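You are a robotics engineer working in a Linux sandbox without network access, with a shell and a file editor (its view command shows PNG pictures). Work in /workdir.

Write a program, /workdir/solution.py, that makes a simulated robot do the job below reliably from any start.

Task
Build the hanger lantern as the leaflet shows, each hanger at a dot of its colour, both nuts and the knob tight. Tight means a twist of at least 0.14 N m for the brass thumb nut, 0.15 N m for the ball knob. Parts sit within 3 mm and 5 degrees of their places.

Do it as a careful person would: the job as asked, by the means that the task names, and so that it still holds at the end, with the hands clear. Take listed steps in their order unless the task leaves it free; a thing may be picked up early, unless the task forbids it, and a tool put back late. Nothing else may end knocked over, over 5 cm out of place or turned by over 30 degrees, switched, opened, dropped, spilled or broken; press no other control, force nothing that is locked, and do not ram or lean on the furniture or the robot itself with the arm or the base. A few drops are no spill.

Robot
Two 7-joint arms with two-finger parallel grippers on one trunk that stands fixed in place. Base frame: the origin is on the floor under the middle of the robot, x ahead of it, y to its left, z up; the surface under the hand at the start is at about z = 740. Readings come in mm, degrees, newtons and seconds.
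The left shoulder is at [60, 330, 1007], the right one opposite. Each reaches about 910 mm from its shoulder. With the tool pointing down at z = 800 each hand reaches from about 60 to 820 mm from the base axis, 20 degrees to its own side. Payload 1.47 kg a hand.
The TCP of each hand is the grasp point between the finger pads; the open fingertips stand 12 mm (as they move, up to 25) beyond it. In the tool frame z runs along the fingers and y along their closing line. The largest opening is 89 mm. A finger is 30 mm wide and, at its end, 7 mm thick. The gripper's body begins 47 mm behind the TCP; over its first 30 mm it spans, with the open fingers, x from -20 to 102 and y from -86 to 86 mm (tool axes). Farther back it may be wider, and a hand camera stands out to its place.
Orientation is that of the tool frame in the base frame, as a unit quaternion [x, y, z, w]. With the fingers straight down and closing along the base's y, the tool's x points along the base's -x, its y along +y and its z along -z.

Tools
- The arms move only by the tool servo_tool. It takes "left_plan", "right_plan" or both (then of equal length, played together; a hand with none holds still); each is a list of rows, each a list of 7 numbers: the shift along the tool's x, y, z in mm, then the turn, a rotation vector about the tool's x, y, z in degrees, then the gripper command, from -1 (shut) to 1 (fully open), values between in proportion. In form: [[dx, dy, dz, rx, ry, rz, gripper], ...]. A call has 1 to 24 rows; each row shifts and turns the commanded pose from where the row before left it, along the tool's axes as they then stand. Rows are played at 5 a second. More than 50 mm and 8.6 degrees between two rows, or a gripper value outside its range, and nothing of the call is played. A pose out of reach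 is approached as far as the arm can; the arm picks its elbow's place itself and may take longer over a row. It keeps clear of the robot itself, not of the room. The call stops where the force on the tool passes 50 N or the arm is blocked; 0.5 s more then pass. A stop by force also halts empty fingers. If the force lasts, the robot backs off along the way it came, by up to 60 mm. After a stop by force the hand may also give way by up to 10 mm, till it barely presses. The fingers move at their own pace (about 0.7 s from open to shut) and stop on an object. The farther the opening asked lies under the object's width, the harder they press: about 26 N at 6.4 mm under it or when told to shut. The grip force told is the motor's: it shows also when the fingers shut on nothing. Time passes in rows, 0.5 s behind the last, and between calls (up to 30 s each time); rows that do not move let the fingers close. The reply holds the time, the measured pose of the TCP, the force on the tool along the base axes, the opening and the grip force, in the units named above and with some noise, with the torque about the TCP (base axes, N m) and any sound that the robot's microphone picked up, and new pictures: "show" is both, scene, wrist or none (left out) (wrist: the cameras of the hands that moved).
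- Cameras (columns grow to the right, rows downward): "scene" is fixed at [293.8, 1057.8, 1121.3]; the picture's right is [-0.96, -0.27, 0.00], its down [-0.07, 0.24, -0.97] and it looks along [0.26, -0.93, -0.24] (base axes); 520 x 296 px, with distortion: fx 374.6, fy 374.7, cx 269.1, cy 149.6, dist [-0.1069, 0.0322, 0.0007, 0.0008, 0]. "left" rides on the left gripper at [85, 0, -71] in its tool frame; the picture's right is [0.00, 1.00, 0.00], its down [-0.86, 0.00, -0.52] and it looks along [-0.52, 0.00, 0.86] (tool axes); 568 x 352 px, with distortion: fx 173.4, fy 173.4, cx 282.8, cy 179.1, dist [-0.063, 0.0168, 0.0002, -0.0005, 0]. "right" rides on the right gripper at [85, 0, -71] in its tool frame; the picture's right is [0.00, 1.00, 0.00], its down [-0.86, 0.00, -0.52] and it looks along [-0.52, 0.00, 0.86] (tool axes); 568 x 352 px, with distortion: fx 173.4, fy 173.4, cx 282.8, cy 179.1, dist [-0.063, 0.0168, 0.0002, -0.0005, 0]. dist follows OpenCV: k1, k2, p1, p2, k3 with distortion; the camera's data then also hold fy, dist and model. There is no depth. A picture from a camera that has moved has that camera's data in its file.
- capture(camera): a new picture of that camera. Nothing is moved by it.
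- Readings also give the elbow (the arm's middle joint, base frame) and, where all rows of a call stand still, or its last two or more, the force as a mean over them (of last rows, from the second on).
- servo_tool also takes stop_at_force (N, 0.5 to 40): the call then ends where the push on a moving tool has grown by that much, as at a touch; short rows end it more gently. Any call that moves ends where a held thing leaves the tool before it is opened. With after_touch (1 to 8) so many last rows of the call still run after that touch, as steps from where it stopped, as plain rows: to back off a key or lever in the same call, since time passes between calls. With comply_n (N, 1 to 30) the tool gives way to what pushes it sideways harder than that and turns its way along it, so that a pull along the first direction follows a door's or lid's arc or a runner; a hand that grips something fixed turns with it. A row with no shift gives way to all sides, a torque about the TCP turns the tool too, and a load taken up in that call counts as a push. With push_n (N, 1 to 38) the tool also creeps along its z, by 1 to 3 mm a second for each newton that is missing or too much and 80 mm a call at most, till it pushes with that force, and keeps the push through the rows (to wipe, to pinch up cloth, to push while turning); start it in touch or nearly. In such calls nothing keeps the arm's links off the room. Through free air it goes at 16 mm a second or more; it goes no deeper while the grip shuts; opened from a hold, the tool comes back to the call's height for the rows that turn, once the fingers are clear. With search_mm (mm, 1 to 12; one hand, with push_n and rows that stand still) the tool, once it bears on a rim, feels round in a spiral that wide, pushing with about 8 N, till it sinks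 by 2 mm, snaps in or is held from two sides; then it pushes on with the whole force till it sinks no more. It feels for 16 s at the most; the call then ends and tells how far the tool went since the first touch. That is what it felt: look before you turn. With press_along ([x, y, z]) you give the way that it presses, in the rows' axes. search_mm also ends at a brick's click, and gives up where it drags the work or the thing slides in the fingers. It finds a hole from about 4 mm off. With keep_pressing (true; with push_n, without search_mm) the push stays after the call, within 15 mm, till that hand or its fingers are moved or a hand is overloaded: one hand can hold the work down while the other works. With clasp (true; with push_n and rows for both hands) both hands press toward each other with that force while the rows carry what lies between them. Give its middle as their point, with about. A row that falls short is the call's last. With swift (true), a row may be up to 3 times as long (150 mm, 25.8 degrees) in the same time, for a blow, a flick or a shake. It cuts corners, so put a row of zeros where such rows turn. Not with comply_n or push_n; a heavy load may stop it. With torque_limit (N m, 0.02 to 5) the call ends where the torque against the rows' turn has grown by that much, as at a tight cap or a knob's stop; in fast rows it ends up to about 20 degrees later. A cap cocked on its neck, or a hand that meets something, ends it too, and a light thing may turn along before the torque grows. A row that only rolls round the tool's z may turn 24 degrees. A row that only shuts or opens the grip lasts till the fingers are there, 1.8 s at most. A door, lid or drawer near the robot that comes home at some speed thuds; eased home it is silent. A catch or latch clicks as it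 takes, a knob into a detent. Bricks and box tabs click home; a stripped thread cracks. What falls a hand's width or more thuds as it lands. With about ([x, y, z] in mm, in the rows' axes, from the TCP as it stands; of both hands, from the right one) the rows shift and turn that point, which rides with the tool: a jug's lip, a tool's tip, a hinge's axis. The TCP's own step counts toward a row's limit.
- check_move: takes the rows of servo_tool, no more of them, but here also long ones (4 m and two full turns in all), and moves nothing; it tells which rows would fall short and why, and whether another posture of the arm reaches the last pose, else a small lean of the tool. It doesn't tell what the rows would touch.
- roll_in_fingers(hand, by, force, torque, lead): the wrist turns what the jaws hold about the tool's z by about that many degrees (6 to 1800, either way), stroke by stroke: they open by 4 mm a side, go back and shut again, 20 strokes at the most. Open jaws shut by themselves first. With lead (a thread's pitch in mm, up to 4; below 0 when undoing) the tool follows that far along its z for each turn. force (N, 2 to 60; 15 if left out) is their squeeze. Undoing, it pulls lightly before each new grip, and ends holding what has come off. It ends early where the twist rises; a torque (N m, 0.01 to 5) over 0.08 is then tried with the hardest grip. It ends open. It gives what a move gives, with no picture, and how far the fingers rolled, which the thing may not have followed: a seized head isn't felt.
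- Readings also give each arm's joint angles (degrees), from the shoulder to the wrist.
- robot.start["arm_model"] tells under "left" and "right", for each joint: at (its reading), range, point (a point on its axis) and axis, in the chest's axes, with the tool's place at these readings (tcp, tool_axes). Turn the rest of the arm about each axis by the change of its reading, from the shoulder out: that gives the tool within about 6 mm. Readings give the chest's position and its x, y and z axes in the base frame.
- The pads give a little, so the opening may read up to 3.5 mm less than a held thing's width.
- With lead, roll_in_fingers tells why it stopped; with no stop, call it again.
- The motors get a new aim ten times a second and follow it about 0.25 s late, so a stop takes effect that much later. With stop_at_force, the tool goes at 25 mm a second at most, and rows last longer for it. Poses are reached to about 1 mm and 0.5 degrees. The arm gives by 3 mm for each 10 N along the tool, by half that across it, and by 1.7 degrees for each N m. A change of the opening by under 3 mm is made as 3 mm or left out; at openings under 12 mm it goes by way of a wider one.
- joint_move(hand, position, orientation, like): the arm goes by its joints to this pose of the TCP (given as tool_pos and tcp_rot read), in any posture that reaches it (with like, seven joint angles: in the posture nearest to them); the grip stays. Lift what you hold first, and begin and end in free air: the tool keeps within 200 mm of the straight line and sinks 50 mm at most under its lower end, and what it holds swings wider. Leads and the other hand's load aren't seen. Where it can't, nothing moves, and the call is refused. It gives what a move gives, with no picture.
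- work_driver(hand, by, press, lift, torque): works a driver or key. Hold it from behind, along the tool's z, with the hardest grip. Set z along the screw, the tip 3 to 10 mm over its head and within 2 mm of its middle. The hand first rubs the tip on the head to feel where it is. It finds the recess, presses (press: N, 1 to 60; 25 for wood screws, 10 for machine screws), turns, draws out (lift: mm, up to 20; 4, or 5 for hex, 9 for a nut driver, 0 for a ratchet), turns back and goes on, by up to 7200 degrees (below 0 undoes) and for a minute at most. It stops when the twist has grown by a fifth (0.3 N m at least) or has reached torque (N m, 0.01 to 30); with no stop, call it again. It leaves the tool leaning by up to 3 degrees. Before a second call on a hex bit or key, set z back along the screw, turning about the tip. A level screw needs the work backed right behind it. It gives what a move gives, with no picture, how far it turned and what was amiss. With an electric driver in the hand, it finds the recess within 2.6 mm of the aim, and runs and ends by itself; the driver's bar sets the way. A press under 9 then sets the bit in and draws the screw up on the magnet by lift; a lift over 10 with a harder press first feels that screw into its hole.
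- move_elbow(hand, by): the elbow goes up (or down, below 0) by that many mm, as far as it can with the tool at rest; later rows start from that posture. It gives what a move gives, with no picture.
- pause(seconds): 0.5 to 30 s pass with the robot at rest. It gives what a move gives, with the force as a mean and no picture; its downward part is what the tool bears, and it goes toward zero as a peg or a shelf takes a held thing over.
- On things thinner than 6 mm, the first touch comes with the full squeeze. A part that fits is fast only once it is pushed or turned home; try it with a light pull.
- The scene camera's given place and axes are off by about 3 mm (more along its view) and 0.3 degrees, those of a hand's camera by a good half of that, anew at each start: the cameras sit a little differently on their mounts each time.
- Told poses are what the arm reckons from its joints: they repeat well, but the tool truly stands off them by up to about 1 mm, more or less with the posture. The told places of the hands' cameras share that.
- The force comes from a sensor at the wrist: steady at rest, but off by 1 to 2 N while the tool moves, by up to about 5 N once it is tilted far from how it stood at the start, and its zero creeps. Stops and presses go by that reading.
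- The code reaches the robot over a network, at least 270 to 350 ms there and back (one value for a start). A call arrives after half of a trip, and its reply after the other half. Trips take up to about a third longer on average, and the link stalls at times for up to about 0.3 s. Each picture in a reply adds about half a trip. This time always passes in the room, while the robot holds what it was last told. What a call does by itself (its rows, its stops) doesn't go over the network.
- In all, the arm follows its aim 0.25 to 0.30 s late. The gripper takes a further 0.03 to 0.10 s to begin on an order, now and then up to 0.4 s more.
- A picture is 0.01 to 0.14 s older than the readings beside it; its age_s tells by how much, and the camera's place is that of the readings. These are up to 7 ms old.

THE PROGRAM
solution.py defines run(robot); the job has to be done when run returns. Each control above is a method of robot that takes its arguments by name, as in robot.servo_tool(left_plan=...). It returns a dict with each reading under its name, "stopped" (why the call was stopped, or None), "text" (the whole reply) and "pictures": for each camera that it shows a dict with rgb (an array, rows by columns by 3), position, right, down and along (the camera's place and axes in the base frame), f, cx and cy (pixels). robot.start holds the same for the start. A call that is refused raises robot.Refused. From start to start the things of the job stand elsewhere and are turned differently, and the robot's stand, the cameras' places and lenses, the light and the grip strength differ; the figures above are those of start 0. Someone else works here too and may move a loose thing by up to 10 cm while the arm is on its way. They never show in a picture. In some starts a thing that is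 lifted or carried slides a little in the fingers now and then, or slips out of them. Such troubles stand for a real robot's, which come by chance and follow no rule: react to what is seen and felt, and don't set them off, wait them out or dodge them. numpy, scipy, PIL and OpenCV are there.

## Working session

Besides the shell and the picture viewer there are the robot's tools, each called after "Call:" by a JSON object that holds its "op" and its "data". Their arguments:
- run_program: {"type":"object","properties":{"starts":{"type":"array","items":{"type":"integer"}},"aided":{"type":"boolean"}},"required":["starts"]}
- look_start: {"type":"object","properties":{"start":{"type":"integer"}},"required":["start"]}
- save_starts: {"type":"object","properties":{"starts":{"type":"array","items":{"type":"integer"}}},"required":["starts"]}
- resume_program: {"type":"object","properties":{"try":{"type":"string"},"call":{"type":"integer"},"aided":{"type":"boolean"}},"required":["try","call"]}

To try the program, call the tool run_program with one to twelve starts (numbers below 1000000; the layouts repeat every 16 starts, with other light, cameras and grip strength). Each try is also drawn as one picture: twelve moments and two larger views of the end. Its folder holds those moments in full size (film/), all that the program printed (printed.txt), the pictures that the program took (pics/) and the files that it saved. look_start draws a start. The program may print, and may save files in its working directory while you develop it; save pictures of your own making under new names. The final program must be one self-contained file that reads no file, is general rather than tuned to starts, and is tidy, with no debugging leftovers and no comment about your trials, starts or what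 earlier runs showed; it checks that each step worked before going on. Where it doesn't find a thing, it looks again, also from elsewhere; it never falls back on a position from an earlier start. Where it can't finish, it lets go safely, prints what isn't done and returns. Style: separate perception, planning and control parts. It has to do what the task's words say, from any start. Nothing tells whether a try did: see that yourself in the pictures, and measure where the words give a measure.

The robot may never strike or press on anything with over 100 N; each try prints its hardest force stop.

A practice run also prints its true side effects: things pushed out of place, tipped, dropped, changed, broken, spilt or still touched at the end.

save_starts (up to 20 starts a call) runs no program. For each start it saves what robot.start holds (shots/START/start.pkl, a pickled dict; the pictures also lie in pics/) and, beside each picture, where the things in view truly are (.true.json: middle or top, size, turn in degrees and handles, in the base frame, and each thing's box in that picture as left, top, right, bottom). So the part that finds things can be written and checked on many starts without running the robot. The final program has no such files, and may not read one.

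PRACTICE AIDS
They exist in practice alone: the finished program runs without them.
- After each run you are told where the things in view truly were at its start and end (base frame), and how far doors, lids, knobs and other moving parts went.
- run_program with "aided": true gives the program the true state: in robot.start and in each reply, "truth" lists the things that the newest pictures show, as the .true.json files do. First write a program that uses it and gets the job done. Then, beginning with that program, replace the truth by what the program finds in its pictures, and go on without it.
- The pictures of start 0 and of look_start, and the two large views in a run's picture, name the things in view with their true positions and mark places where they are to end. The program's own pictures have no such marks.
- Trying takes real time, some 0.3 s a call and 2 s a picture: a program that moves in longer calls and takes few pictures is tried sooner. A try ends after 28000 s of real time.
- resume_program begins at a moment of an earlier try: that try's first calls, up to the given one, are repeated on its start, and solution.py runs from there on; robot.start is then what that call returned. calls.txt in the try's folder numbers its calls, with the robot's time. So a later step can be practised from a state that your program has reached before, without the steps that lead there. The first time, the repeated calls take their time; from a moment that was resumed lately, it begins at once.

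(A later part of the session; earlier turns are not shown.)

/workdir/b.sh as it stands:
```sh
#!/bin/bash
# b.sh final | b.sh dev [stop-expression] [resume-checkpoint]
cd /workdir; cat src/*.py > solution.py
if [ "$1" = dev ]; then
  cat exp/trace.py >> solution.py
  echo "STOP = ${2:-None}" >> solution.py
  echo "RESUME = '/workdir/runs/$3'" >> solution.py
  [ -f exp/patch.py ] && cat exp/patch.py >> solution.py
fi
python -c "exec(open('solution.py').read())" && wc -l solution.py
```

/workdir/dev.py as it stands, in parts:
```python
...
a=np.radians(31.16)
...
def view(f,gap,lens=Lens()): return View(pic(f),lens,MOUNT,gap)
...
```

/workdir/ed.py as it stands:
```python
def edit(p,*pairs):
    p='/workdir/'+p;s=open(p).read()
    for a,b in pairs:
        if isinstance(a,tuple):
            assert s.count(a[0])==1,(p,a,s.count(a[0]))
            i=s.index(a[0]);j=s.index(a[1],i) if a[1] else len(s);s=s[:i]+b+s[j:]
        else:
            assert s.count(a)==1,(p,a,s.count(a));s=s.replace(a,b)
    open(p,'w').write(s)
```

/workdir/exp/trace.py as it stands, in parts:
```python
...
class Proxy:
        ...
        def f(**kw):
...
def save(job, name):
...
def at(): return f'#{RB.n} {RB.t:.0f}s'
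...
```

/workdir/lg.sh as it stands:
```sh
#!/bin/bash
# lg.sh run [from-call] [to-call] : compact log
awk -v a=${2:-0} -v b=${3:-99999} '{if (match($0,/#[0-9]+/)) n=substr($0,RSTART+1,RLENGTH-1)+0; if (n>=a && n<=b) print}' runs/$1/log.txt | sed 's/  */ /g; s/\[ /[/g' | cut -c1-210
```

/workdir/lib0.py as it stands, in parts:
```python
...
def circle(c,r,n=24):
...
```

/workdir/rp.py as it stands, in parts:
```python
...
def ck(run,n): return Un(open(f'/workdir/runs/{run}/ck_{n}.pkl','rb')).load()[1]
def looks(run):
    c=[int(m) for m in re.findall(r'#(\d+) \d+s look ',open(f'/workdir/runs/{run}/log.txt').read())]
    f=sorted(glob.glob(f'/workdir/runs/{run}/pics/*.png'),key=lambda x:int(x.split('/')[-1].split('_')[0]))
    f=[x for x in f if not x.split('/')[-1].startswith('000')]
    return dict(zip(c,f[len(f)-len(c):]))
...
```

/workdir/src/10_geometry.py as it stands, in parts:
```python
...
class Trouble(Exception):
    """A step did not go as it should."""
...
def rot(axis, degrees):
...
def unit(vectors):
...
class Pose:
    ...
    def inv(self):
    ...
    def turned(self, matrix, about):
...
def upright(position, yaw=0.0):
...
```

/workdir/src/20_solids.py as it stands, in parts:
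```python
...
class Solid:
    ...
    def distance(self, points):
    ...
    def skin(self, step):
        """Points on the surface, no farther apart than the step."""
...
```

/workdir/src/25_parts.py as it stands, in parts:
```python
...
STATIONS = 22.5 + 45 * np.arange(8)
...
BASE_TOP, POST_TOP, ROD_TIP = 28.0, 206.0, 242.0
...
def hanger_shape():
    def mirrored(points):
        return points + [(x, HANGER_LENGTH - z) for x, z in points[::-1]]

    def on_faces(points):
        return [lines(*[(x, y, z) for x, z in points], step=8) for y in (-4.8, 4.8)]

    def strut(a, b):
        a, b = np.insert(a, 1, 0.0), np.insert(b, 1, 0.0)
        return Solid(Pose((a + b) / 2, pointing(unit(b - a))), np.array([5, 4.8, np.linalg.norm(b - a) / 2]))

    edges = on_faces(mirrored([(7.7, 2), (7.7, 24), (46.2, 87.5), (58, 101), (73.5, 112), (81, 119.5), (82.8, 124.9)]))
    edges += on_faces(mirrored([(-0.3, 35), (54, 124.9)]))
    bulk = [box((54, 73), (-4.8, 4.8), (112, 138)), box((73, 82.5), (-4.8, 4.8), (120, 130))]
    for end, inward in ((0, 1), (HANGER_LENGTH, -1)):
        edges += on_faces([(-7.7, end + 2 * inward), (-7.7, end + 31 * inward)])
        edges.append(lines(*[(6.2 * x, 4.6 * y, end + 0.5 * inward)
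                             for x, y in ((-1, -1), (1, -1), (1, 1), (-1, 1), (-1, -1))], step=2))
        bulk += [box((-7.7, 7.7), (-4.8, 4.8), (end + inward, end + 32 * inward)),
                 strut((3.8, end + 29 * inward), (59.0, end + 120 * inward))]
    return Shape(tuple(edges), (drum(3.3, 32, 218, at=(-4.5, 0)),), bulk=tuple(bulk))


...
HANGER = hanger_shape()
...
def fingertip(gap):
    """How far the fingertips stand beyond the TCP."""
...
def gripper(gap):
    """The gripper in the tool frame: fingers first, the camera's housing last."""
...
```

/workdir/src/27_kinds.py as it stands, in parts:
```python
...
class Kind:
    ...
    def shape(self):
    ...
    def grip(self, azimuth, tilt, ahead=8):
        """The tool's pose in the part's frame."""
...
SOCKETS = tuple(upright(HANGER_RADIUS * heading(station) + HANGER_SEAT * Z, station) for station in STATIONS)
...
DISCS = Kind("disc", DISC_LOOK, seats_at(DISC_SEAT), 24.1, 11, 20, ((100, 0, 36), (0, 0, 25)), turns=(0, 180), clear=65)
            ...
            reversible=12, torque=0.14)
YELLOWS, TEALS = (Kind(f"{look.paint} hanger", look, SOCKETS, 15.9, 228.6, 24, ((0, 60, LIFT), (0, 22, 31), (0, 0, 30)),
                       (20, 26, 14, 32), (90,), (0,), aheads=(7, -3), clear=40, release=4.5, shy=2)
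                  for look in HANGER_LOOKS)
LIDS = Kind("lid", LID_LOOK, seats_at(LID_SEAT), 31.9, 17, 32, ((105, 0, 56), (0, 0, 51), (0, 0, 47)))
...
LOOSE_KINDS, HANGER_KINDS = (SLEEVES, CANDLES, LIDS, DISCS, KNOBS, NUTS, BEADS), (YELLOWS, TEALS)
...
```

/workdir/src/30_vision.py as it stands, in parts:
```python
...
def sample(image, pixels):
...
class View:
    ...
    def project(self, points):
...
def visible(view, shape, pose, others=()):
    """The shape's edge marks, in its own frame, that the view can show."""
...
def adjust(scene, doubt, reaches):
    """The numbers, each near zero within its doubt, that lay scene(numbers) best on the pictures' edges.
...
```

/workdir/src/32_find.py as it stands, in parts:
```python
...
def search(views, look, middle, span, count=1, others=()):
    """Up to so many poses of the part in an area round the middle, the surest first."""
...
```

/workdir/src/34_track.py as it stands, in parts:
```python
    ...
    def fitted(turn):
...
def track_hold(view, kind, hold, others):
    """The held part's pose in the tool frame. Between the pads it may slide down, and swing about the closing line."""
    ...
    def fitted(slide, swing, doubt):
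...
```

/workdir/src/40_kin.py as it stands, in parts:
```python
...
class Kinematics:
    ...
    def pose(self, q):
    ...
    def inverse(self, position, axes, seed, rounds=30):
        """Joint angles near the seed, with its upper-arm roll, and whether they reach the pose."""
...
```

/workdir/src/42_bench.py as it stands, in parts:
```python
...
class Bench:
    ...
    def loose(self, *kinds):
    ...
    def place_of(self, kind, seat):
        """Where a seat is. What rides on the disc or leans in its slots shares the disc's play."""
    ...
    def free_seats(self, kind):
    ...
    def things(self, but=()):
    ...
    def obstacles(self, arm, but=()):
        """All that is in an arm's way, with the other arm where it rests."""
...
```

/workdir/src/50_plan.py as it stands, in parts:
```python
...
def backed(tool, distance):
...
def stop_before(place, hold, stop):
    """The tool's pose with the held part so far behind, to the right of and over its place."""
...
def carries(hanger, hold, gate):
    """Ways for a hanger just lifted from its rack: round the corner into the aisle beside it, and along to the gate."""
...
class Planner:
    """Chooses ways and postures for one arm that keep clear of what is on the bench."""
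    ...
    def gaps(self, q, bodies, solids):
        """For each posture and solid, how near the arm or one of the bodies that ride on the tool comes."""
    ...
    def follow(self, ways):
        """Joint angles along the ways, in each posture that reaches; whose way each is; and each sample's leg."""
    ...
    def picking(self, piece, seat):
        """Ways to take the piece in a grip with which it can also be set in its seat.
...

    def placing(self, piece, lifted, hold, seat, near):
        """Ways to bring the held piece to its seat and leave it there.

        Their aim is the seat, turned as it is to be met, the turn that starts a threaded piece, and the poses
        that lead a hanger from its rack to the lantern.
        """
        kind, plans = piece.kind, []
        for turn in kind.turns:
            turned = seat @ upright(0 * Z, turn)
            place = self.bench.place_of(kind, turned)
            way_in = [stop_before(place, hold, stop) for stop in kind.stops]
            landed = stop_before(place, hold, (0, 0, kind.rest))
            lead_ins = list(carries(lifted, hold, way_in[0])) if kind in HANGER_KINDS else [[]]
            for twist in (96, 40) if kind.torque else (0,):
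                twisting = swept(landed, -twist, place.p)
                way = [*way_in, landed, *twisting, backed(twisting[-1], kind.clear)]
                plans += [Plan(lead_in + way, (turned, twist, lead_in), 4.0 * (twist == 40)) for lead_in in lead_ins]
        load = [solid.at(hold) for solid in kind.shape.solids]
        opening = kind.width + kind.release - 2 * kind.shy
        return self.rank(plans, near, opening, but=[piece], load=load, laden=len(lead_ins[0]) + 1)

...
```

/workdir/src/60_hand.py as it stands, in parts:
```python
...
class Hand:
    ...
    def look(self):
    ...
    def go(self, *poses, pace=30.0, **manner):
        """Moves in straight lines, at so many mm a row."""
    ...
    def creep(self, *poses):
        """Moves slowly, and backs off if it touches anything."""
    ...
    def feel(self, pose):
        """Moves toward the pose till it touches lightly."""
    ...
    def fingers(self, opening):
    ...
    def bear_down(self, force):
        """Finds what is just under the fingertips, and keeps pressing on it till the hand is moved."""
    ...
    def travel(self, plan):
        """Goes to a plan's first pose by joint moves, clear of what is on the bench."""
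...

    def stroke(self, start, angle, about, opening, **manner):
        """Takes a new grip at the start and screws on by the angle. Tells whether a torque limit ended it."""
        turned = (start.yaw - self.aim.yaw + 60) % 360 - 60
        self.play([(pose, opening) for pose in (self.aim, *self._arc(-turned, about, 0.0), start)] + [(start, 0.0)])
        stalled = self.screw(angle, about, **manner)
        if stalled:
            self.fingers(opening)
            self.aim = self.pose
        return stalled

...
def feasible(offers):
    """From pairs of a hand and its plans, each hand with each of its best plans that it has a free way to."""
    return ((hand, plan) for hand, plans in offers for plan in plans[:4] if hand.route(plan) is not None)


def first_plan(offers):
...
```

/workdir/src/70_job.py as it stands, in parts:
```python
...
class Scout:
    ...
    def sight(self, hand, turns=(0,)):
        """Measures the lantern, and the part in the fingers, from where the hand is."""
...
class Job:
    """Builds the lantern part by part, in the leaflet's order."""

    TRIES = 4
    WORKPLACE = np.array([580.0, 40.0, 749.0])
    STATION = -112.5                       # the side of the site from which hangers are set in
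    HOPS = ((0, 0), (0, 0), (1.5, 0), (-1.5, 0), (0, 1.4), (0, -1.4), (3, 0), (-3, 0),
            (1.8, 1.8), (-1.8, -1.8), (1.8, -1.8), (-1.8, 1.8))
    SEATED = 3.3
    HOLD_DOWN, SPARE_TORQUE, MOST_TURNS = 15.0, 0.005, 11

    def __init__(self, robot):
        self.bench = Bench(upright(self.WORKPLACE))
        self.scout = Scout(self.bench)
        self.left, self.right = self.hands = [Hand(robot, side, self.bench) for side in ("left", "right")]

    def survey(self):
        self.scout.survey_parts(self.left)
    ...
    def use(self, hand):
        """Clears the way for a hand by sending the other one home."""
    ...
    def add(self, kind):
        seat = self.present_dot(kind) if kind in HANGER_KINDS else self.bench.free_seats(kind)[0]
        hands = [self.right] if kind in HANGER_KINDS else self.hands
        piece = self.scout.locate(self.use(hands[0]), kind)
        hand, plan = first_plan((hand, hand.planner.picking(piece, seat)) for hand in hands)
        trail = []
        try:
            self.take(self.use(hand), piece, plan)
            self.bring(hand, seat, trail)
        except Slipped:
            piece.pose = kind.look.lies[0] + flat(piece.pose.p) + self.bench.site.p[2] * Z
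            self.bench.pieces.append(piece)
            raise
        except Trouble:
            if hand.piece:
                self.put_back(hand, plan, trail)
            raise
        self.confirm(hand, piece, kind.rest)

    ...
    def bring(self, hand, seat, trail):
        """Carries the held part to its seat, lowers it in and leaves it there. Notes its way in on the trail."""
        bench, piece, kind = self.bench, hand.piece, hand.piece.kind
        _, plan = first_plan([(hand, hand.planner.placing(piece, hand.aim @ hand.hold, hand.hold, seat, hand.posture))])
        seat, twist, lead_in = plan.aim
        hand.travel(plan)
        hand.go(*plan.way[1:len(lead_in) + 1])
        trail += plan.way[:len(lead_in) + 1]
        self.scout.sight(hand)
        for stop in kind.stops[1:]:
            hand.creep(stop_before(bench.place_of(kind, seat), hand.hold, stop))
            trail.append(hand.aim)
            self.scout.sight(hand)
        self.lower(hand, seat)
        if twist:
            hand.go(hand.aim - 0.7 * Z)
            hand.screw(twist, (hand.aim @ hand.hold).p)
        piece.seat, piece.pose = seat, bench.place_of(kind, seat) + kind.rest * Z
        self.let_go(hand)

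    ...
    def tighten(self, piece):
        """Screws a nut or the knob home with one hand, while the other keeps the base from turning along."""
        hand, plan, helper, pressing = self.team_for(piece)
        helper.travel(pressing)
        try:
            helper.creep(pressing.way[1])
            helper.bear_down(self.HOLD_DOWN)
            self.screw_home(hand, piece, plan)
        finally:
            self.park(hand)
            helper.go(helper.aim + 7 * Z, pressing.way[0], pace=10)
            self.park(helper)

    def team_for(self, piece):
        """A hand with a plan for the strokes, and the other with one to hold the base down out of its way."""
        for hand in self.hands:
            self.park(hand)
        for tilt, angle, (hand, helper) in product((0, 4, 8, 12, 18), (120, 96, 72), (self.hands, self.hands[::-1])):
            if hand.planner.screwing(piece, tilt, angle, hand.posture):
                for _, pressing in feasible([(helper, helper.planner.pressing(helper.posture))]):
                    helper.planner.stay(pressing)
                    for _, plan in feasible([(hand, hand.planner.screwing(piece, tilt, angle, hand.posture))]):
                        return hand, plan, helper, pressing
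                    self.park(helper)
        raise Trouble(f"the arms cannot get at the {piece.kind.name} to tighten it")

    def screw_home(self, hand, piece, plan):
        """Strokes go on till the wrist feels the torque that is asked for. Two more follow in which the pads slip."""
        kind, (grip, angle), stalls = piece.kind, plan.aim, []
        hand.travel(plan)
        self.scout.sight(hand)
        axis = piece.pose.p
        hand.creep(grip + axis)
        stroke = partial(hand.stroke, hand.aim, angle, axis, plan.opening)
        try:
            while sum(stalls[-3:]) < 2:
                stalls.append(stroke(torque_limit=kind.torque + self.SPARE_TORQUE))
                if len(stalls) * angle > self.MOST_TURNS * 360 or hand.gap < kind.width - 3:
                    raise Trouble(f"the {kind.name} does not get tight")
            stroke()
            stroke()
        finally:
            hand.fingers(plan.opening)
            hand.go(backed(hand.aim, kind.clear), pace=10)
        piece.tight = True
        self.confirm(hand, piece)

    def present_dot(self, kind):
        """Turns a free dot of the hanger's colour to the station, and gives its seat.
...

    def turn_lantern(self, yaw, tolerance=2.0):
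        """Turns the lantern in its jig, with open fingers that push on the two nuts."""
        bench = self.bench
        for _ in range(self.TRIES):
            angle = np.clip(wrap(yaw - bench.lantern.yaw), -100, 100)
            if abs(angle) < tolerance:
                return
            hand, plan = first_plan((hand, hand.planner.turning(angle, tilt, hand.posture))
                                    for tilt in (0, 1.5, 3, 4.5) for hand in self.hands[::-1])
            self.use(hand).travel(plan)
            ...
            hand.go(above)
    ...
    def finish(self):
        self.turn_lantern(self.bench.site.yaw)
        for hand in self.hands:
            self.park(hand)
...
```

View /workdir/v/a.png

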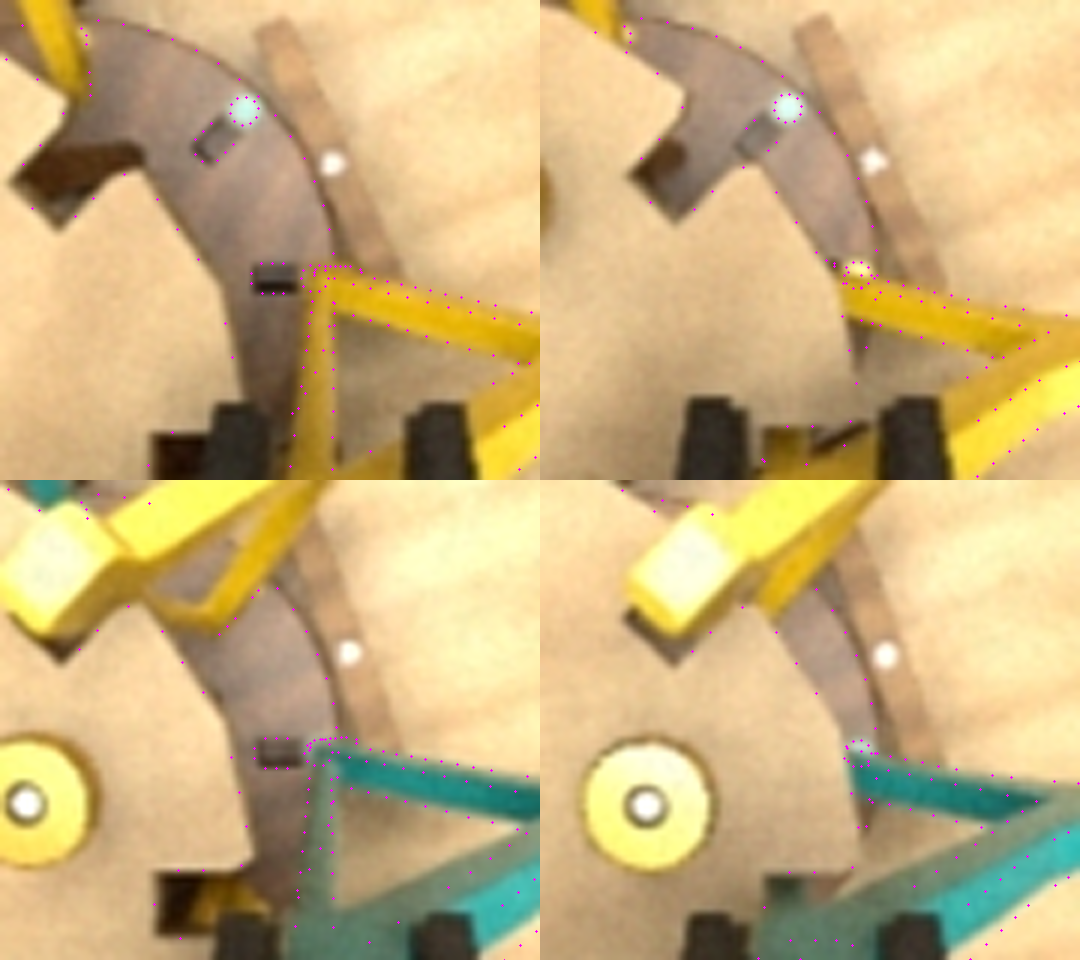

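```bash
cd /workdir && ./lg.sh 021_start0 591 690 | grep -E "hold|truth|measure|HEIGHT|TOUCH|put_back| - " | cut -c1-130 | head -90
```

```text
 truth lantern base [569.0, 7.0, 870.0] -88.0 0 [749.0, 991.0]
 - #591 1155s take teal hanger
 measure teal hanger [413.3 -384.2 751.9] y-0.6 t1.7 d [-0.8 1.2 -0.2] like 0.48
 truth teal hanger [454.0, -384.0, 877.0] 0.0 1 [751.0, 1003.0]
 hold [-75.8 1. 245.1] d [1.6 1. -0.7] rot [-0.2 0.4 0.1] sup 0.49 world [414.8 -384.1 790.9] y-0.7 t1.5
 truth teal hanger [455.0, -385.0, 915.0] 0.0 2 [789.0, 1041.0]
 - #600 1170s bring
 - #600 1170s put_back
 #603 1178s TOUCH22 r p[421.1 -396. 1015.4] e[0.4 -0.4 0. ] F[0.6 -0.5 0.1] Tz0.03 gap15.9
 #605 1182s TOUCH10 r p[420.7 -395.6 1014.8] e[-0. 0.1 0.3] F[0.4 -0.5 0.5] Tz0.04 gap15.9
 #607 1187s TOUCH9 r p[420.3 -395.8 1013.8] e[-0.4 -0.2 0.1] F[0.2 -0.9 0.5] Tz0.05 gap15.9
 #609 1192s TOUCH9 r p[420.2 -395.2 1013.1] e[-0.5 0.4 0.2] F[-0.4 -0.6 0.4] Tz-0.03 gap15.9
 HEIGHT 5.0
 - #611 1195s turn_lantern 0 5
 - #611 1195s take teal hanger
 measure teal hanger [413.8 -384.4 752.3] y-0.7 t1.8 d [0.4 -0.2 0.4] like 0.50
 truth teal hanger [454.0, -385.0, 880.0] 0.0 1 [754.0, 1007.0]
 hold [-75.8 -0.1 245.2] d [1.8 -0.1 -0.7] rot [-0.1 0.5 0.4] sup 0.49 world [414.8 -383.3 791.3] y-1.2 t1.7
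 truth teal hanger [455.0, -385.0, 918.0] 0.0 2 [792.0, 1045.0]
 - #619 1206s bring
 - #619 1206s put_back
 #622 1213s TOUCH22 r p[421. -396.6 1012.1] e[-0.3 0.2 -0.1] F[0.5 -0.6 -0.2] Tz-0.01 gap15.9
 #624 1218s TOUCH8 r p[420.9 -397.2 1011.8] e[-0.4 -0.4 0.5] F[-0.1 -0.5 0.5] Tz0.03 gap15.9
 #626 1222s TOUCH8 r p[420.7 -396.9 1011.5] e[-0.7 -0.1 1. ] F[-0.1 -0.9 0.5] Tz-0.02 gap15.9
 HEIGHT 3.0
 - #628 1226s turn_lantern 0 5
 - #628 1226s take teal hanger
 measure teal hanger [414.3 -384.4 752.2] y-0.6 t1.6 d [0.5 0. -0. ] like 0.51
 truth teal hanger [455.0, -385.0, 882.0] 0.0 2 [755.0, 1008.0]
 hold [-76.5 -0. 246.4] d [1.2 -0. -0.3] rot [-0.1 0.4 0.3] sup 0.48 world [415.1 -384.4 790.7] y-1.0 t1.6
 truth teal hanger [455.0, -385.0, 920.0] 0.0 2 [794.0, 1046.0]
 - #636 1236s bring
 hold [-76.5 0.4 245.1] d [-0. 0.4 -1.3] rot [0.1 -0.1 -0.6] sup 0.50 world [526.4 -113.7 792.9] y-109.5 t0.6
 truth teal hanger [513.0, -149.0, 922.0] -109.0 0 [797.0, 1047.0]
 hold [-77.6 3. 244.7] d [-1. 2.6 -0.4] rot [-0.3 -0.3 -0.9] sup 0.47 world [538.2 -79. 784.1] y-109.2 t0.8
 truth teal hanger [526.0, -112.0, 913.0] -110.0 0 [788.0, 1038.0]
 hold [-77.2 3.2 244.8] d [0.3 0.2 0.1] rot [-0.1 0.1 0.1] sup 0.52 world [547.8 -56.6 783.4] y-109.9 t0.6
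 truth teal hanger [534.0, -90.0, 912.0] -110.0 1 [786.0, 1037.0]
 - #644 1252s lower
 #646 1256s TOUCH17 r p[534.7 -52.3 1029.8] e[-0.2 0.1 0.1] F[1.8 -1.2 0.4] Tz0.01 gap15.9
 #648 1261s TOUCH13 r p[534.3 -52.9 1029.7] e[-0.6 -0.5 0.8] F[2. -1.2 0.6] Tz0.01 gap15.9
 #650 1266s TOUCH13 r p[534.3 -52.6 1029.6] e[-0.7 -0.3 1.5] F[1.7 -0.8 0.6] Tz-0.02 gap15.9
 #652 1271s TOUCH13 r p[534.6 -52.8 1029.7] e[-0.4 -0.5 2.4] F[2.2 -0.8 0.7] Tz0.00 gap15.9
 HEIGHT 20.5
 hold [-78.5 2.4 241.9] d [-2.5 -0.8 0.3] rot [-0. -0.7 0.6] sup 0.51 world [546.3 -55. 784.9] y-110.5 t0.4
 truth teal hanger [532.0, -91.0, 911.0] -111.0 1 [785.0, 1037.0]
 #656 1276s TOUCH18 r p[533.7 -52.2 1029.7] e[-0.3 -0.1 -0.1] F[1.8 -1. 0.5] Tz0.00 gap15.9
 HEIGHT 22.8
 hold [-78.7 2.4 241. ] d [-0.6 0. 0.2] rot [0. -0.2 -0. ] sup 0.50 world [547.6 -55. 780.7] y-110.0 t0.4
 truth teal hanger [533.0, -90.0, 906.0] -110.0 1 [780.0, 1032.0]
 #660 1282s TOUCH18 r p[532.5 -51.5 1029.4] e[0.3 -0.2 -0. ] F[1.8 -1. 0.1] Tz0.02 gap15.9
 HEIGHT 23.5
 hold [-78.5 2.1 240.9] d [0. -0.3 0.4] rot [-0. 0. 0.2] sup 0.49 world [548. -53.6 780.2] y-109.7 t1.0
 truth teal hanger [533.0, -90.0, 905.0] -110.0 1 [779.0, 1031.0]
 #664 1287s TOUCH17 r p[534.1 -52.5 1029.7] e[-0.6 -0.1 -0. ] F[2.1 -0.7 0.5] Tz0.00 gap15.9
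 HEIGHT 24.0
 hold [-79.2 2.2 241. ] d [-0.7 0.1 0.1] rot [0. -0.1 -0.1] sup 0.50 world [547.9 -55.1 779.8] y-109.6 t0.5
 truth teal hanger [534.0, -91.0, 905.0] -110.0 1 [780.0, 1031.0]
 #668 1292s TOUCH17 r p[532.6 -53.3 1029.5] e[-0.4 -0.2 -0.1] F[1.8 -0.7 0.4] Tz0.00 gap15.9
 HEIGHT 23.3
 hold [-79.2 1.9 240.7] d [-0.2 -0.3 0.3] rot [0. -0. 0.2] sup 0.49 world [548.2 -55. 780.4] y-109.7 t1.0
 truth teal hanger [533.0, -91.0, 905.0] -110.0 1 [780.0, 1031.0]
 #672 1297s TOUCH18 r p[532.8 -51. 1029.3] e[-1. -0.5 0. ] F[1.3 -1.5 0.4] Tz-0.01 gap15.9
 HEIGHT 23.5
 hold [-79. 1.9 240.7] d [0. -0. 0.4] rot [-0. 0. 0.2] sup 0.50 world [549. -54.5 781. ] y-109.6 t0.8
 truth teal hanger [534.0, -90.0, 906.0] -110.0 1 [781.0, 1032.0]
 #676 1302s TOUCH18 r p[531. -50.8 1029.2] e[0.4 0.1 0.1] F[2.2 -1.2 0.3] Tz0.02 gap15.9
 HEIGHT 23.4
 hold [-79. 1.9 240.8] d [-0.2 0. 0.7] rot [-0. 0. 0.1] sup 0.50 world [545.1 -53.9 781. ] y-109.6 t0.6
 truth teal hanger [530.0, -90.0, 907.0] -110.0 1 [781.0, 1032.0]
 #680 1308s TOUCH18 r p[534.6 -53.6 1029.5] e[-1.2 -0.8 -0. ] F[1.7 -0.8 -0.3] Tz0.01 gap15.9
 HEIGHT 23.7
 hold [-80. 1.9 240.4] d [-1.2 0. -0.1] rot [0.1 -0.3 -0.3] sup 0.50 world [549.9 -56.8 780.6] y-109.2 t0.6
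 truth teal hanger [535.0, -92.0, 906.0] -109.0 1 [781.0, 1032.0]
 #684 1314s TOUCH17 r p[531.9 -53.5 1017.1] e[0.4 -0.2 -0. ] F[2.8 -1.5 -0.8] Tz0.01 gap15.9
 #686 1320s TOUCH9 r p[531.2 -53.4 1009.2] e[-0.3 -0.1 0. ] F[1.7 -1. 0.3] Tz0.01 gap15.9
 HEIGHT 3.2
 - #688 1323s confirm teal hanger 0
 measure teal hanger [546.6 -58.2 753.6] y-110.4 t0.7 d [-0.7 -2.3 0.7] like 0.41
 truth teal hanger [530.0, -95.0, 877.0] -110.0 1 [752.0, 1003.0]
```

```bash
cd /workdir && cat > t14.py <<'E'
from rp import *
run='021_start0';L=looks(run)
j=ck(run,404);b=j.bench;h=j.right;k=YELLOWS
old=min(b.loose(k),key=lambda p:np.linalg.norm(p.pose.p-b.lantern.p));b.pieces.remove(old)
hold=k.grip(90,20).inv
for c in (422,426):
    v=view(L[c],15.9,h.lens);hold=track_hold(v,k,hold,[])
K=8;m=visible(v,HANGER,v.tool@hold,[]);uv=v.project(v.tool@hold@m[:,0]);lo=uv.min(0).astype(int)-6;hi=uv.max(0).astype(int)+6
im=cv2.resize(v.rgb[lo[1]:hi[1],lo[0]:hi[0],::-1].astype(np.uint8),None,fx=K,fy=K,interpolation=cv2.INTER_CUBIC)
for q in uv: cv2.circle(im,tuple(((q-lo+.5)*K).astype(int)),2,(255,0,255),-1)
print(im.shape,(v.tool@hold).inv@v.pose.p)
# close view of the sockets
L2=looks('017_start0');j2=ck('017_start0',55);print(sorted(L2)[:30])
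c=[c for c in L2 if c<55][-2];v=view(L2[c],44.7,j2.left.lens);la=j2.bench.lantern
S=6;xs,ys=np.meshgrid(np.arange(50,92,1/S),np.arange(-14,14,1/S));out=[]
for st in STATIONS:
    P=la@upright(0*Z,st)@np.dstack([xs,-ys,0*xs+BASE_TOP]);t=sample(v.rgb,v.project(P))[:,:,::-1].astype(np.uint8).copy()
    cv2.rectangle(t,(int(9.6*S),int(8.7*S)),(int(27*S),int(19.3*S)),(255,0,255),1);out.append(t)
g=np.vstack([np.hstack(out[:4]),np.hstack(out[4:])]);W=max(g.shape[1],im.shape[1])
cv2.imwrite('v/a.png',np.vstack([cv2.copyMakeBorder(x,0,0,0,W-x.shape[1],0) for x in (im,g)]))
E
python t14.py
```

```text
(608, 640, 3) [ -0.97  54.06 357.  ]
[2, 5, 8, 11, 13, 15, 17, 20, 22, 25, 27, 31, 33, 37, 42, 48, 50, 55, 59, 61, 66, 71, 74, 76, 78, 83, 88, 90, 92, 97]
```

View /workdir/v/a.png

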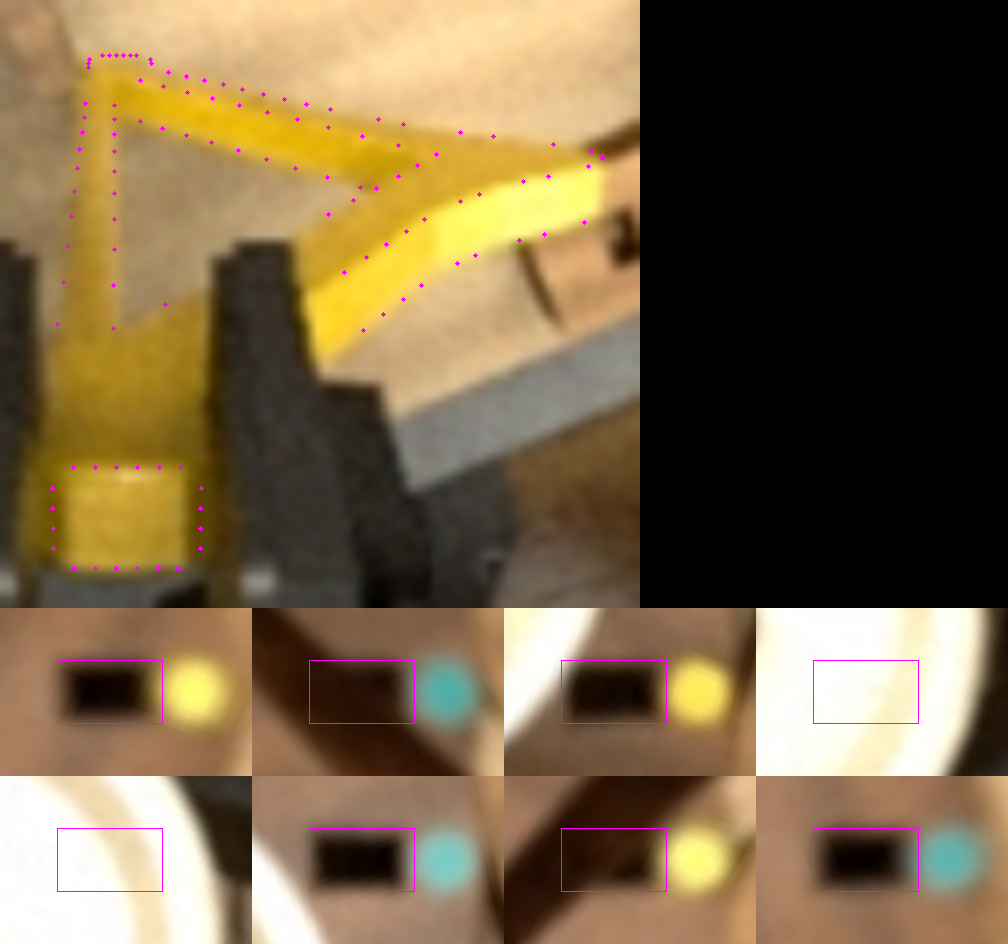

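```bash
cd /workdir && cat > t15.py <<'E'
from rp import *
run='021_start0';L=looks(run)
j=ck(run,611);b=j.bench;h=j.right;k=TEALS;pc=b.loose(k)[0];seat=b.free_seats(k)[0]
pl=h.planner.picking(pc,seat);print([(round(p.cost,1),p.aim[1].p) for p in pl]);grip=pl[0].aim[1]
b.pieces.remove(pc)
v=view(L[619],15.9,h.lens);hold=track_hold(v,k,grip.inv,b.things());print(hold.p,grip.inv.p)
P=h.planner
for hd in (grip.inv,hold):
  place=b.place_of(k,seat);way=[stop_before(place,hd,s) for s in (*k.stops,(0,0,0))];way.append(backed(way[-1],40))
  sol=b.obstacles(P.arm)
  for t in way:
    q=P.arm.inverse(t.p,t.R,pl[0].q)[0][None]
    g=P.gaps(q,gripper(k.width+.5),sol)[0];i=g.argsort()[:2]
    per=[sol[i[0]].distance(t@s.skin(3)).min().round(1) for s in gripper(k.width+.5)]
    print(g[i],place.inv@sol[i[0]].pose.p,sol[i[0]].half,np.argmin(per))
  for li in carries(v.tool@hold,hd,way[0]):
    tr,wh,lg=P.follow([li+way[:1]]);print(len(wh) and P.gaps(tr[:,0],[s.at(hd) for s in HANGER.solids],sol).min().round(1),end=' ')
  print()
E
python t15.py
```

```text
[(np.float64(13.8), array([ -0.  , -11.55, 257.44]))]
[-75.66  -0.15 244.9 ] [-77.2   -0.   245.86]
[30. 30.] [-67.45   0.3   62.05] [22.3 22.3 50. ] 0
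[30. 30.] [-67.45   0.3   62.05] [22.3 22.3 50. ] 0
[30. 30.] [-67.45   0.3   62.05] [22.3 22.3 50. ] 0
[1.95 2.44] [-67.5    0.47 222.35] [75.  75.   4.3] 0
[30. 30.] [-67.45   0.3   62.05] [22.3 22.3 50. ] 0
15.5 16.4 16.4 13.0 13.0 13.0 
[30. 30.] [-67.45   0.3   62.05] [22.3 22.3 50. ] 0
[30. 30.] [-67.45   0.3   62.05] [22.3 22.3 50. ] 0
[30. 30.] [-67.45   0.3   62.05] [22.3 22.3 50. ] 0
[0.64 1.6 ] [-67.5    0.47 222.35] [75.  75.   4.3] 0
[30. 30.] [-67.45   0.3   62.05] [22.3 22.3 50. ] 0
15.5 16.4 16.4 13.0 13.0 13.0 
```

```bash
cd /workdir && cat > t16.py <<'E'
from rp import *
run='021_start0';L=looks(run);txt=open(f'runs/{run}/log.txt').read()
cks=[345,375,404,463,492,522,552,628,689]
def fitm(sights,kind,hold,doubt):
    pads=(fingertip(kind.width)-10)*Z;down=unit(sights[-1][0].tool.R[2]*[-1,0,-1]);ways=np.array([np.cross(Y,down),Y,down]).T
    def moved(n): return (hold.turned(rot(n[3:6],1),pads)+ways@n[:3])@upright(0*Z,n[6])
    return moved(adjust(lambda n:[(v,kind.shape,v.tool@moved(n),o) for v,o in sights],doubt,(4,3,2,1.5)))
for c0,c1 in zip(cks,cks[1:]):
    j=ck(run,c0);new=ck(run,c1).bench;h=j.right;pc=[p for p in new.pieces if p.seat][-1];k=pc.kind
    new.pieces.remove(pc);b=new
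    br=[int(x) for x in re.findall(r'#(\d+) \d+s bring',txt) if c0<=int(x)<c1][-1];cf=[int(x) for x in re.findall(r'#(\d+) \d+s confirm',txt) if c0<=int(x)<c1][-1]
    cs=[c for c in L if br<=c<cf][:6];vs=[view(L[c],15.9,h.lens) for c in cs]
    g=min((k.grip(90,20,a).inv for a in (7,-3)),key=lambda g:abs(g.p[0]-float(re.search(rf'#{br} \d+s look.*\n\s+hold \[\s*(\S+)',txt)[1])))
    def rel(hd): return (g.inv@hd).p
    D=(0.7,.15,1,.3,2,.3,.01);D2=(0.7,.15,1,.15,2,.3,.01)
    g0=fitm([(vs[0],b.things())],k,g,D)
    print(k.name[:4],c0,'single',*[rel(fitm([(v,b.things())],k,g0,D))[:2].round(1) for v in vs])
    print('         multi ',*[rel(fitm([(v,b.things()) for v in vs[:i+1]],k,g0,D))[:2].round(1) for i in range(len(vs))], re.findall(r'HEIGHT (\S+)',txt[txt.index(f'#{br} '):txt.index(f'#{cf} ')]))
E
python t16.py
```

```text
yell 345 single [ 0.1 -0.9] [ 0.9 -0.6] [ 1.4 -0.7] [ 0.3 -1.1]
         multi  [ 0.1 -0.9] [ 0.4 -0.7] [ 0.7 -0.7] [ 0.4 -0.7] ['1.4']
yell 375 single [-2.5  0.6] [-1.6  0.8] [-1.4  0.6] [-2.2  0.7]
         multi  [-2.5  0.6] [-2.   0.7] [-1.9  0.7] [-1.9  0.7] ['0.9']
yell 404 single [ 0.6 -1.6] [ 0.7 -1.1] [ 1.5 -1.9] [ 0.6 -1.9] [ 0.6 -2.2] [ 0.8 -2.3]
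         multi  [ 0.6 -1.6] [ 0.5 -1.3] [ 1.  -1.6] [ 0.9 -1.8] [ 0.8 -1.8] [ 0.7 -1.9] ['25.0', '24.6', '24.3', '24.8', '23.8', '23.8', '2.3']
yell 463 single [ 1.7 -1.6] [ 0.9 -0.8] [ 1.1 -1.1] [ 1.4 -1.5]
         multi  [ 1.7 -1.6] [ 1.  -1.2] [ 0.8 -1.1] [ 0.9 -1.1] ['0.5']
teal 492 single [-0.1 -0.2] [-0.2 -0.6] [-0.2 -0.2] [-0.  -0.4]
         multi  [-0.1 -0.2] [-0.1 -0.5] [-0.5 -0.2] [-0.6 -0.2] ['0.9']
teal 522 single [ 0.1 -1. ] [ 0.5 -1.5] [ 0.5 -1.4] [ 0.4 -1.5]
         multi  [ 0.1 -1. ] [ 0.1 -1.4] [ 0.3 -1.4] [ 0.2 -1.5] ['-0.2']Traceback (most recent call last):
  File "/workdir/t16.py", line 16, in <module>
    g0=fitm([(vs[0],b.things())],k,g,D)
              ~~^^^
IndexError: list index out of range
```

```bash
cd /workdir && ./lg.sh 021_start0 345 690 | grep -E "^ lantern|truth lantern|HEIGHT|^==" | sed 's/ top.*play/ play/; s/truth lantern base/T/; s/lantern //; s/ 0 \[749.*//' | awk '/HEIGHT/{h++; if(h==1)print; next} /^==/{h=0} h==0||/^==/{print} h>0&&/y/{last=$0} /^==/{print "   prev-last" last}' | cut -c1-80 | head -80
```

```text
== #345 698s add yellow hanger
   prev-last
 [571.2 5.2 749.2] y-1.0 t0.3 play [-0.3 0.5] -0.6 sup 0.51 0.57
 [571.2 5.3 749.2] y43.2 t0.3 play [-0.4 0.4] -0.5 sup 0.56 0.56
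 T [569.0, 5.0, 870.0] -47.0
 [572.1 5.2 749.5] y43.1 t0.2 play [-0.6 0.5] -0.5 sup 0.49 0.68
 [571.6 5.6 749.4] y43.1 t0.3 play [-0.7 0.5] -0.4 sup 0.48 0.66
 [571.6 5.2 749.4] y43.2 t0.2 play [-0.7 0.6] -0.4 sup 0.38 0.60
 HEIGHT 1.4
== #375 754s add yellow hanger
   prev-last [571.5 5.4 749.4] y43.1 t0.2 play [-0.7 0.7] -0.3 sup 0.34 0.62
 [571.1 5.2 749.2] y43.2 t0.2 play [-0.8 0.6] -0.5 sup 0.53 0.50
 [570.7 5.5 749.5] y132.8 t0.1 play [-0.6 0.3] -0.3 sup 0.49 0.57
 T [569.0, 5.0, 870.0] 43.0
 [570.8 5.6 748.9] y133.3 t0.2 play [-0.4 0.4] -0.6 sup 0.43 0.68
 [571.5 5.4 749.2] y133.2 t0.3 play [-0.1 0.1] -0.5 sup 0.44 0.65
 [571.5 5. 749.1] y133.1 t0.2 play [0. 0.2] -0.5 sup 0.38 0.60
 HEIGHT 0.9
== #404 809s add yellow hanger
   prev-last [571.3 5.5 748.9] y133.1 t0.2 play [0.1 0.2] -0.5 sup 0.32 0.61
 [571.8 5.3 749.3] y133.0 t0.3 play [-0. 0.2] -0.4 sup 0.50 0.48
 [571.5 5.7 749.3] y-137.2 t0.3 play [0.1 0.2] -0.4 sup 0.45 0.51
 T [569.0, 5.0, 870.0] 133.0
 [571.3 5.9 749.1] y-136.9 t0.2 play [0.2 0.1] -0.7 sup 0.45 0.65
 [571.6 5.7 749.2] y-137.0 t0.2 play [0.2 0. ] -0.5 sup 0.41 0.65
 [571.9 5.3 749.5] y-137.2 t0.3 play [-0. 0.] -0.4 sup 0.35 0.60
 HEIGHT 25.0
== #463 911s add yellow hanger
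   prev-last [569.8 5.1 749.8] y-138.0 t0.1 play [0. -0.6] -0.7 sup 0.35 0.58
 [569.8 5.3 748.9] y-138.0 t0.1 play [0.1 -0.5] -0.7 sup 0.49 0.52
 [570.2 5.7 749.4] y-46.9 t0.2 play [-0.1 -0.3] -0.6 sup 0.39 0.54
 T [568.0, 5.0, 870.0] -137.0
 [570.7 6. 749.1] y-46.8 t0.2 play [-0.3 -0.3] -0.6 sup 0.42 0.68
 [570.9 5.9 749.1] y-47.0 t0.2 play [-0.4 -0.3] -0.5 sup 0.41 0.66
 [570.9 5.6 749.3] y-47.0 t0.2 play [-0.6 -0.3] -0.4 sup 0.35 0.62
 HEIGHT 0.5
== #492 965s add teal hanger
   prev-last [570.7 5.5 749.1] y-46.9 t0.1 play [-0.7 -0.4] -0.5 sup 0.34 0.59
 [570.6 6. 749. ] y-47.0 t0.2 play [-0.7 -0.4] -0.4 sup 0.47 0.49
 [571.1 4.9 749.1] y-87.4 t0.3 play [-0.8 -0.2] -0.6 sup 0.36 0.55
 T [569.0, 5.0, 870.0] -178.0
 [570.7 6. 749. ] y-87.6 t0.2 play [-0.6 -0.3] -0.6 sup 0.37 0.68
 [571. 6. 749.3] y-87.5 t0.3 play [-0.5 -0. ] -0.6 sup 0.32 0.65
 [571.1 5.2 749.2] y-87.5 t0.3 play [-0.6 -0.2] -0.7 sup 0.22 0.61
 HEIGHT 0.9
== #522 1020s add teal hanger
   prev-last [570. 5.7 749.3] y-87.4 t0.1 play [-0.4 -0.2] -0.6 sup 0.28 0.60
 [570.3 5.6 749.5] y-87.6 t0.2 play [-0.4 0.1] -0.7 sup 0.43 0.55
 [570.6 6.5 749.2] y-177.9 t0.2 play [-0.2 0.2] -0.4 sup 0.28 0.55
 T [569.0, 6.0, 870.0] 92.0
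 [570.9 6.8 748.9] y-177.7 t0.2 play [-0.1 0.4] -0.6 sup 0.39 0.67
 [570.7 7.1 749. ] y-177.5 t0.2 play [-0.1 0.5] -0.7 sup 0.33 0.62
 [570.8 7.3 749.1] y-177.5 t0.2 play [-0.1 0.7] -0.7 sup 0.19 0.62
 HEIGHT -0.2
== #552 1080s add teal hanger
   prev-last [570.8 7.2 749.3] y-177.5 t0.2 play [-0.1 0.9] -0.7 sup 0.16 0.62
 [570.7 6.7 749.1] y-177.9 t0.1 play [0.2 0.9] -0.5 sup 0.34 0.50
 [571.4 5.9 749.1] y92.3 t0.1 play [0.2 1. ] -0.5 sup 0.35 0.58
 T [569.0, 6.0, 870.0] 2.0
 [571.7 6.8 749.1] y92.0 t0.2 play [-0.1 1. ] -0.3 sup 0.32 0.70
 [571.6 7.2 749.1] y92.0 t0.3 play [-0.3 1.1] -0.2 sup 0.33 0.68
 [571.7 6.5 749.3] y91.9 t0.1 play [-0.3 1.1] -0.1 sup 0.27 0.62
 HEIGHT 0.5
== #582 1137s add teal hanger
   prev-last [571.5 7.1 749.1] y92.0 t0.2 play [-0.5 1.1] -0.2 sup 0.15 0.61
 [570.8 6.6 749.7] y92.2 t0.1 play [-0.4 0.4] -0.5 sup 0.40 0.53
 [570.4 6.6 749.2] y2.3 t0.1 play [-0.5 0.4] -0.4 sup 0.18 0.52
 T [569.0, 7.0, 870.0] -88.0
 HEIGHT 5.0
== #611 1195s add teal hanger
   prev-last [571.5 7.1 749.1] y92.0 t0.2 play [-0.5 1.1] -0.2 sup 0.15 0.61
 HEIGHT 3.0
== #628 1226s add teal hanger
   prev-last [571.5 7.1 749.1] y92.0 t0.2 play [-0.5 1.1] -0.2 sup 0.15 0.61
 [570.8 7.2 749. ] y2.4 t0.2 play [-0.6 0.4] -0.5 sup 0.35 0.64
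 [570.5 7.8 749.1] y2.5 t0.2 play [-0.6 0.1] -0.6 sup 0.28 0.63
 [570.8 7.5 749. ] y2.6 t0.2 play [-0.7 -0.1] -0.7 sup 0.17 0.60
 HEIGHT 20.5
== #689 1323s add lid
   prev-last [570.2 7.6 749.1] y2.7 t0.3 play [-0.7 -0.8] -1.1 sup 0.13 0.62
```

```bash
cd /workdir && python - <<'E'
from ed import edit
edit('src/27_kinds.py',("15.9, 228.6, 24,","15.9, 229.6, 24,"))
edit('src/25_parts.py',("(6.2 * x, 4.6 * y, end + 0.5 * inward)","(5.3 * x, 4.7 * y, end + 0.3 * inward)"),
 ("on_faces([(-7.7, end + 2 * inward), (-7.7, end + 31 * inward)])","on_faces([(-7.7, end + 6 * inward), (-7.7, end + 31 * inward)])"),
 ("mirrored([(7.7, 2), (7.7, 24)","mirrored([(7.7, 6), (7.7, 24)"))
edit('src/50_plan.py',
 ("    def placing(self, piece, lifted, hold, seat, near):","    def placing(self, piece, lifted, hold, seat, near, margin=WORK_GAP):"),
 ("load=load, laden=len(lead_ins[0]) + 1)","load=load, laden=len(lead_ins[0]) + 1, margin=margin)"))
edit('src/70_job.py',
 ('''        _, plan = first_plan([(hand, hand.planner.placing(piece, hand.aim @ hand.hold, hand.hold, seat, hand.posture))])
''','''        _, plan = first_plan((hand, hand.planner.placing(piece, hand.aim @ hand.hold, hand.hold, seat, hand.posture, margin))
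                             for margin in (Planner.WORK_GAP, -3.0))
'''),
 ("HOLD_DOWN, SPARE_TORQUE, MOST_TURNS = 15.0, 0.005, 11","HOLD_DOWN, FREE_TURNS, MOST_TURNS = 15.0, 5.4, 8\n    SNUG, SPARE_TORQUE = 0.11, 0.005"),
 ('''            helper.bear_down(self.HOLD_DOWN)
            self.screw_home(hand, piece, plan)
''','''            self.screw_home(hand, piece, plan, helper)
'''),
 ("(120, 96, 72), (self.hands","(240, 168, 120, 96, 72), (self.hands"),
 (('    def screw_home','        finally:\n            hand.fingers(plan.opening)'),'''    def screw_home(self, hand, piece, plan, helper):
        """Runs it down, then has the base held and goes on till the wrist has twice felt the torque asked for.

        A stop by torque springs back a little, so two strokes follow in which the pads slip.
        """
        kind, (grip, angle), stalls = piece.kind, plan.aim, []
        hand.travel(plan)
        self.scout.sight(hand)
        hand.creep(grip + piece.pose.p)
        stroke, short = partial(hand.stroke, hand.aim, piece.pose.p, plan.opening), min(angle, 120)
        try:
            for _ in range(int(self.FREE_TURNS * 360 / angle)):
                if stroke(angle, torque_limit=self.SNUG):
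                    break
            helper.bear_down(self.HOLD_DOWN)
            while sum(stalls[-3:]) < 2:
                stalls.append(stroke(short, torque_limit=kind.torque + self.SPARE_TORQUE))
                if len(stalls) * short > self.MOST_TURNS * 360 or hand.gap < kind.width - 3:
                    raise Trouble(f"the {kind.name} does not get tight")
            stroke(short)
            stroke(short)
'''),
 ('''        seat = self.present_dot(kind) if''','''        if kind is LIDS:
            self.turn_lantern(self.bench.site.yaw, 8.0)
        seat = self.present_dot(kind) if'''),
 ('''        self.turn_lantern(self.bench.site.yaw)
        for hand''','''        for hand'''),
 ("def turn_lantern(self, yaw, tolerance=2.0):","def turn_lantern(self, yaw, tolerance):"))
edit('src/60_hand.py',("def stroke(self, start, angle, about, opening, **manner):","def stroke(self, start, about, opening, angle, **manner):"))
E
cat > exp/patch.py <<'E'
_adv=Job.advance
def advance(job):
    b=job.bench
    if not b.fitted(DISCS): return _adv(job)
    save(job, f'ck_{RB.n}.pkl')
    h=job.use(job.right);seat=[s for s in SOCKETS if abs(s.yaw+112.5)<1][0]
    class Done(Trouble): pass
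    def lower(hand,seat):
        k=hand.piece.kind
        def probe(t,r):
            pl=b.place_of(k,seat);hand.go(stop_before(pl,hand.hold,(t,r,27.5)),pace=3)
            x=hand.feel(stop_before(pl,hand.hold,(t,r,19)));f=pl.inv@hand.pose@hand.hold;F=hand.force.copy()
            hand.go(stop_before(pl,hand.hold,(t,r,28)),pace=5);old=hand.hold;job.scout.sight(hand)
            g=b.place_of(k,seat)
            print(f'PROBE {k.name[0]} t{t} r{r} at t{-f.p[1]:.1f} r{f.p[0]:.1f} z{f.p[2]:.1f} {"IN" if f.p[2]<22 else "--"} then hold t{-(old.inv@hand.hold).p[1]:.1f} r{(old.inv@hand.hold).p[0]:.1f} seat t{-(pl.inv@g).p[1]:.1f} r{(pl.inv@g).p[0]:.1f}')
        for t in (0,1,-1,2,-2,3,-3): probe(t,1)
        for r in (0,2,-1,3,-2,4,-3): probe(0,r)
        raise Done('done')
    job.lower=lower
    for k in HANGER_KINDS:
        job.present_dot=lambda kind:seat
        try: job.add(k)
        except Done: pass
    raise KeyboardInterrupt
Job.advance=advance
E
./b.sh dev
```

```text
1860 solution.py
```

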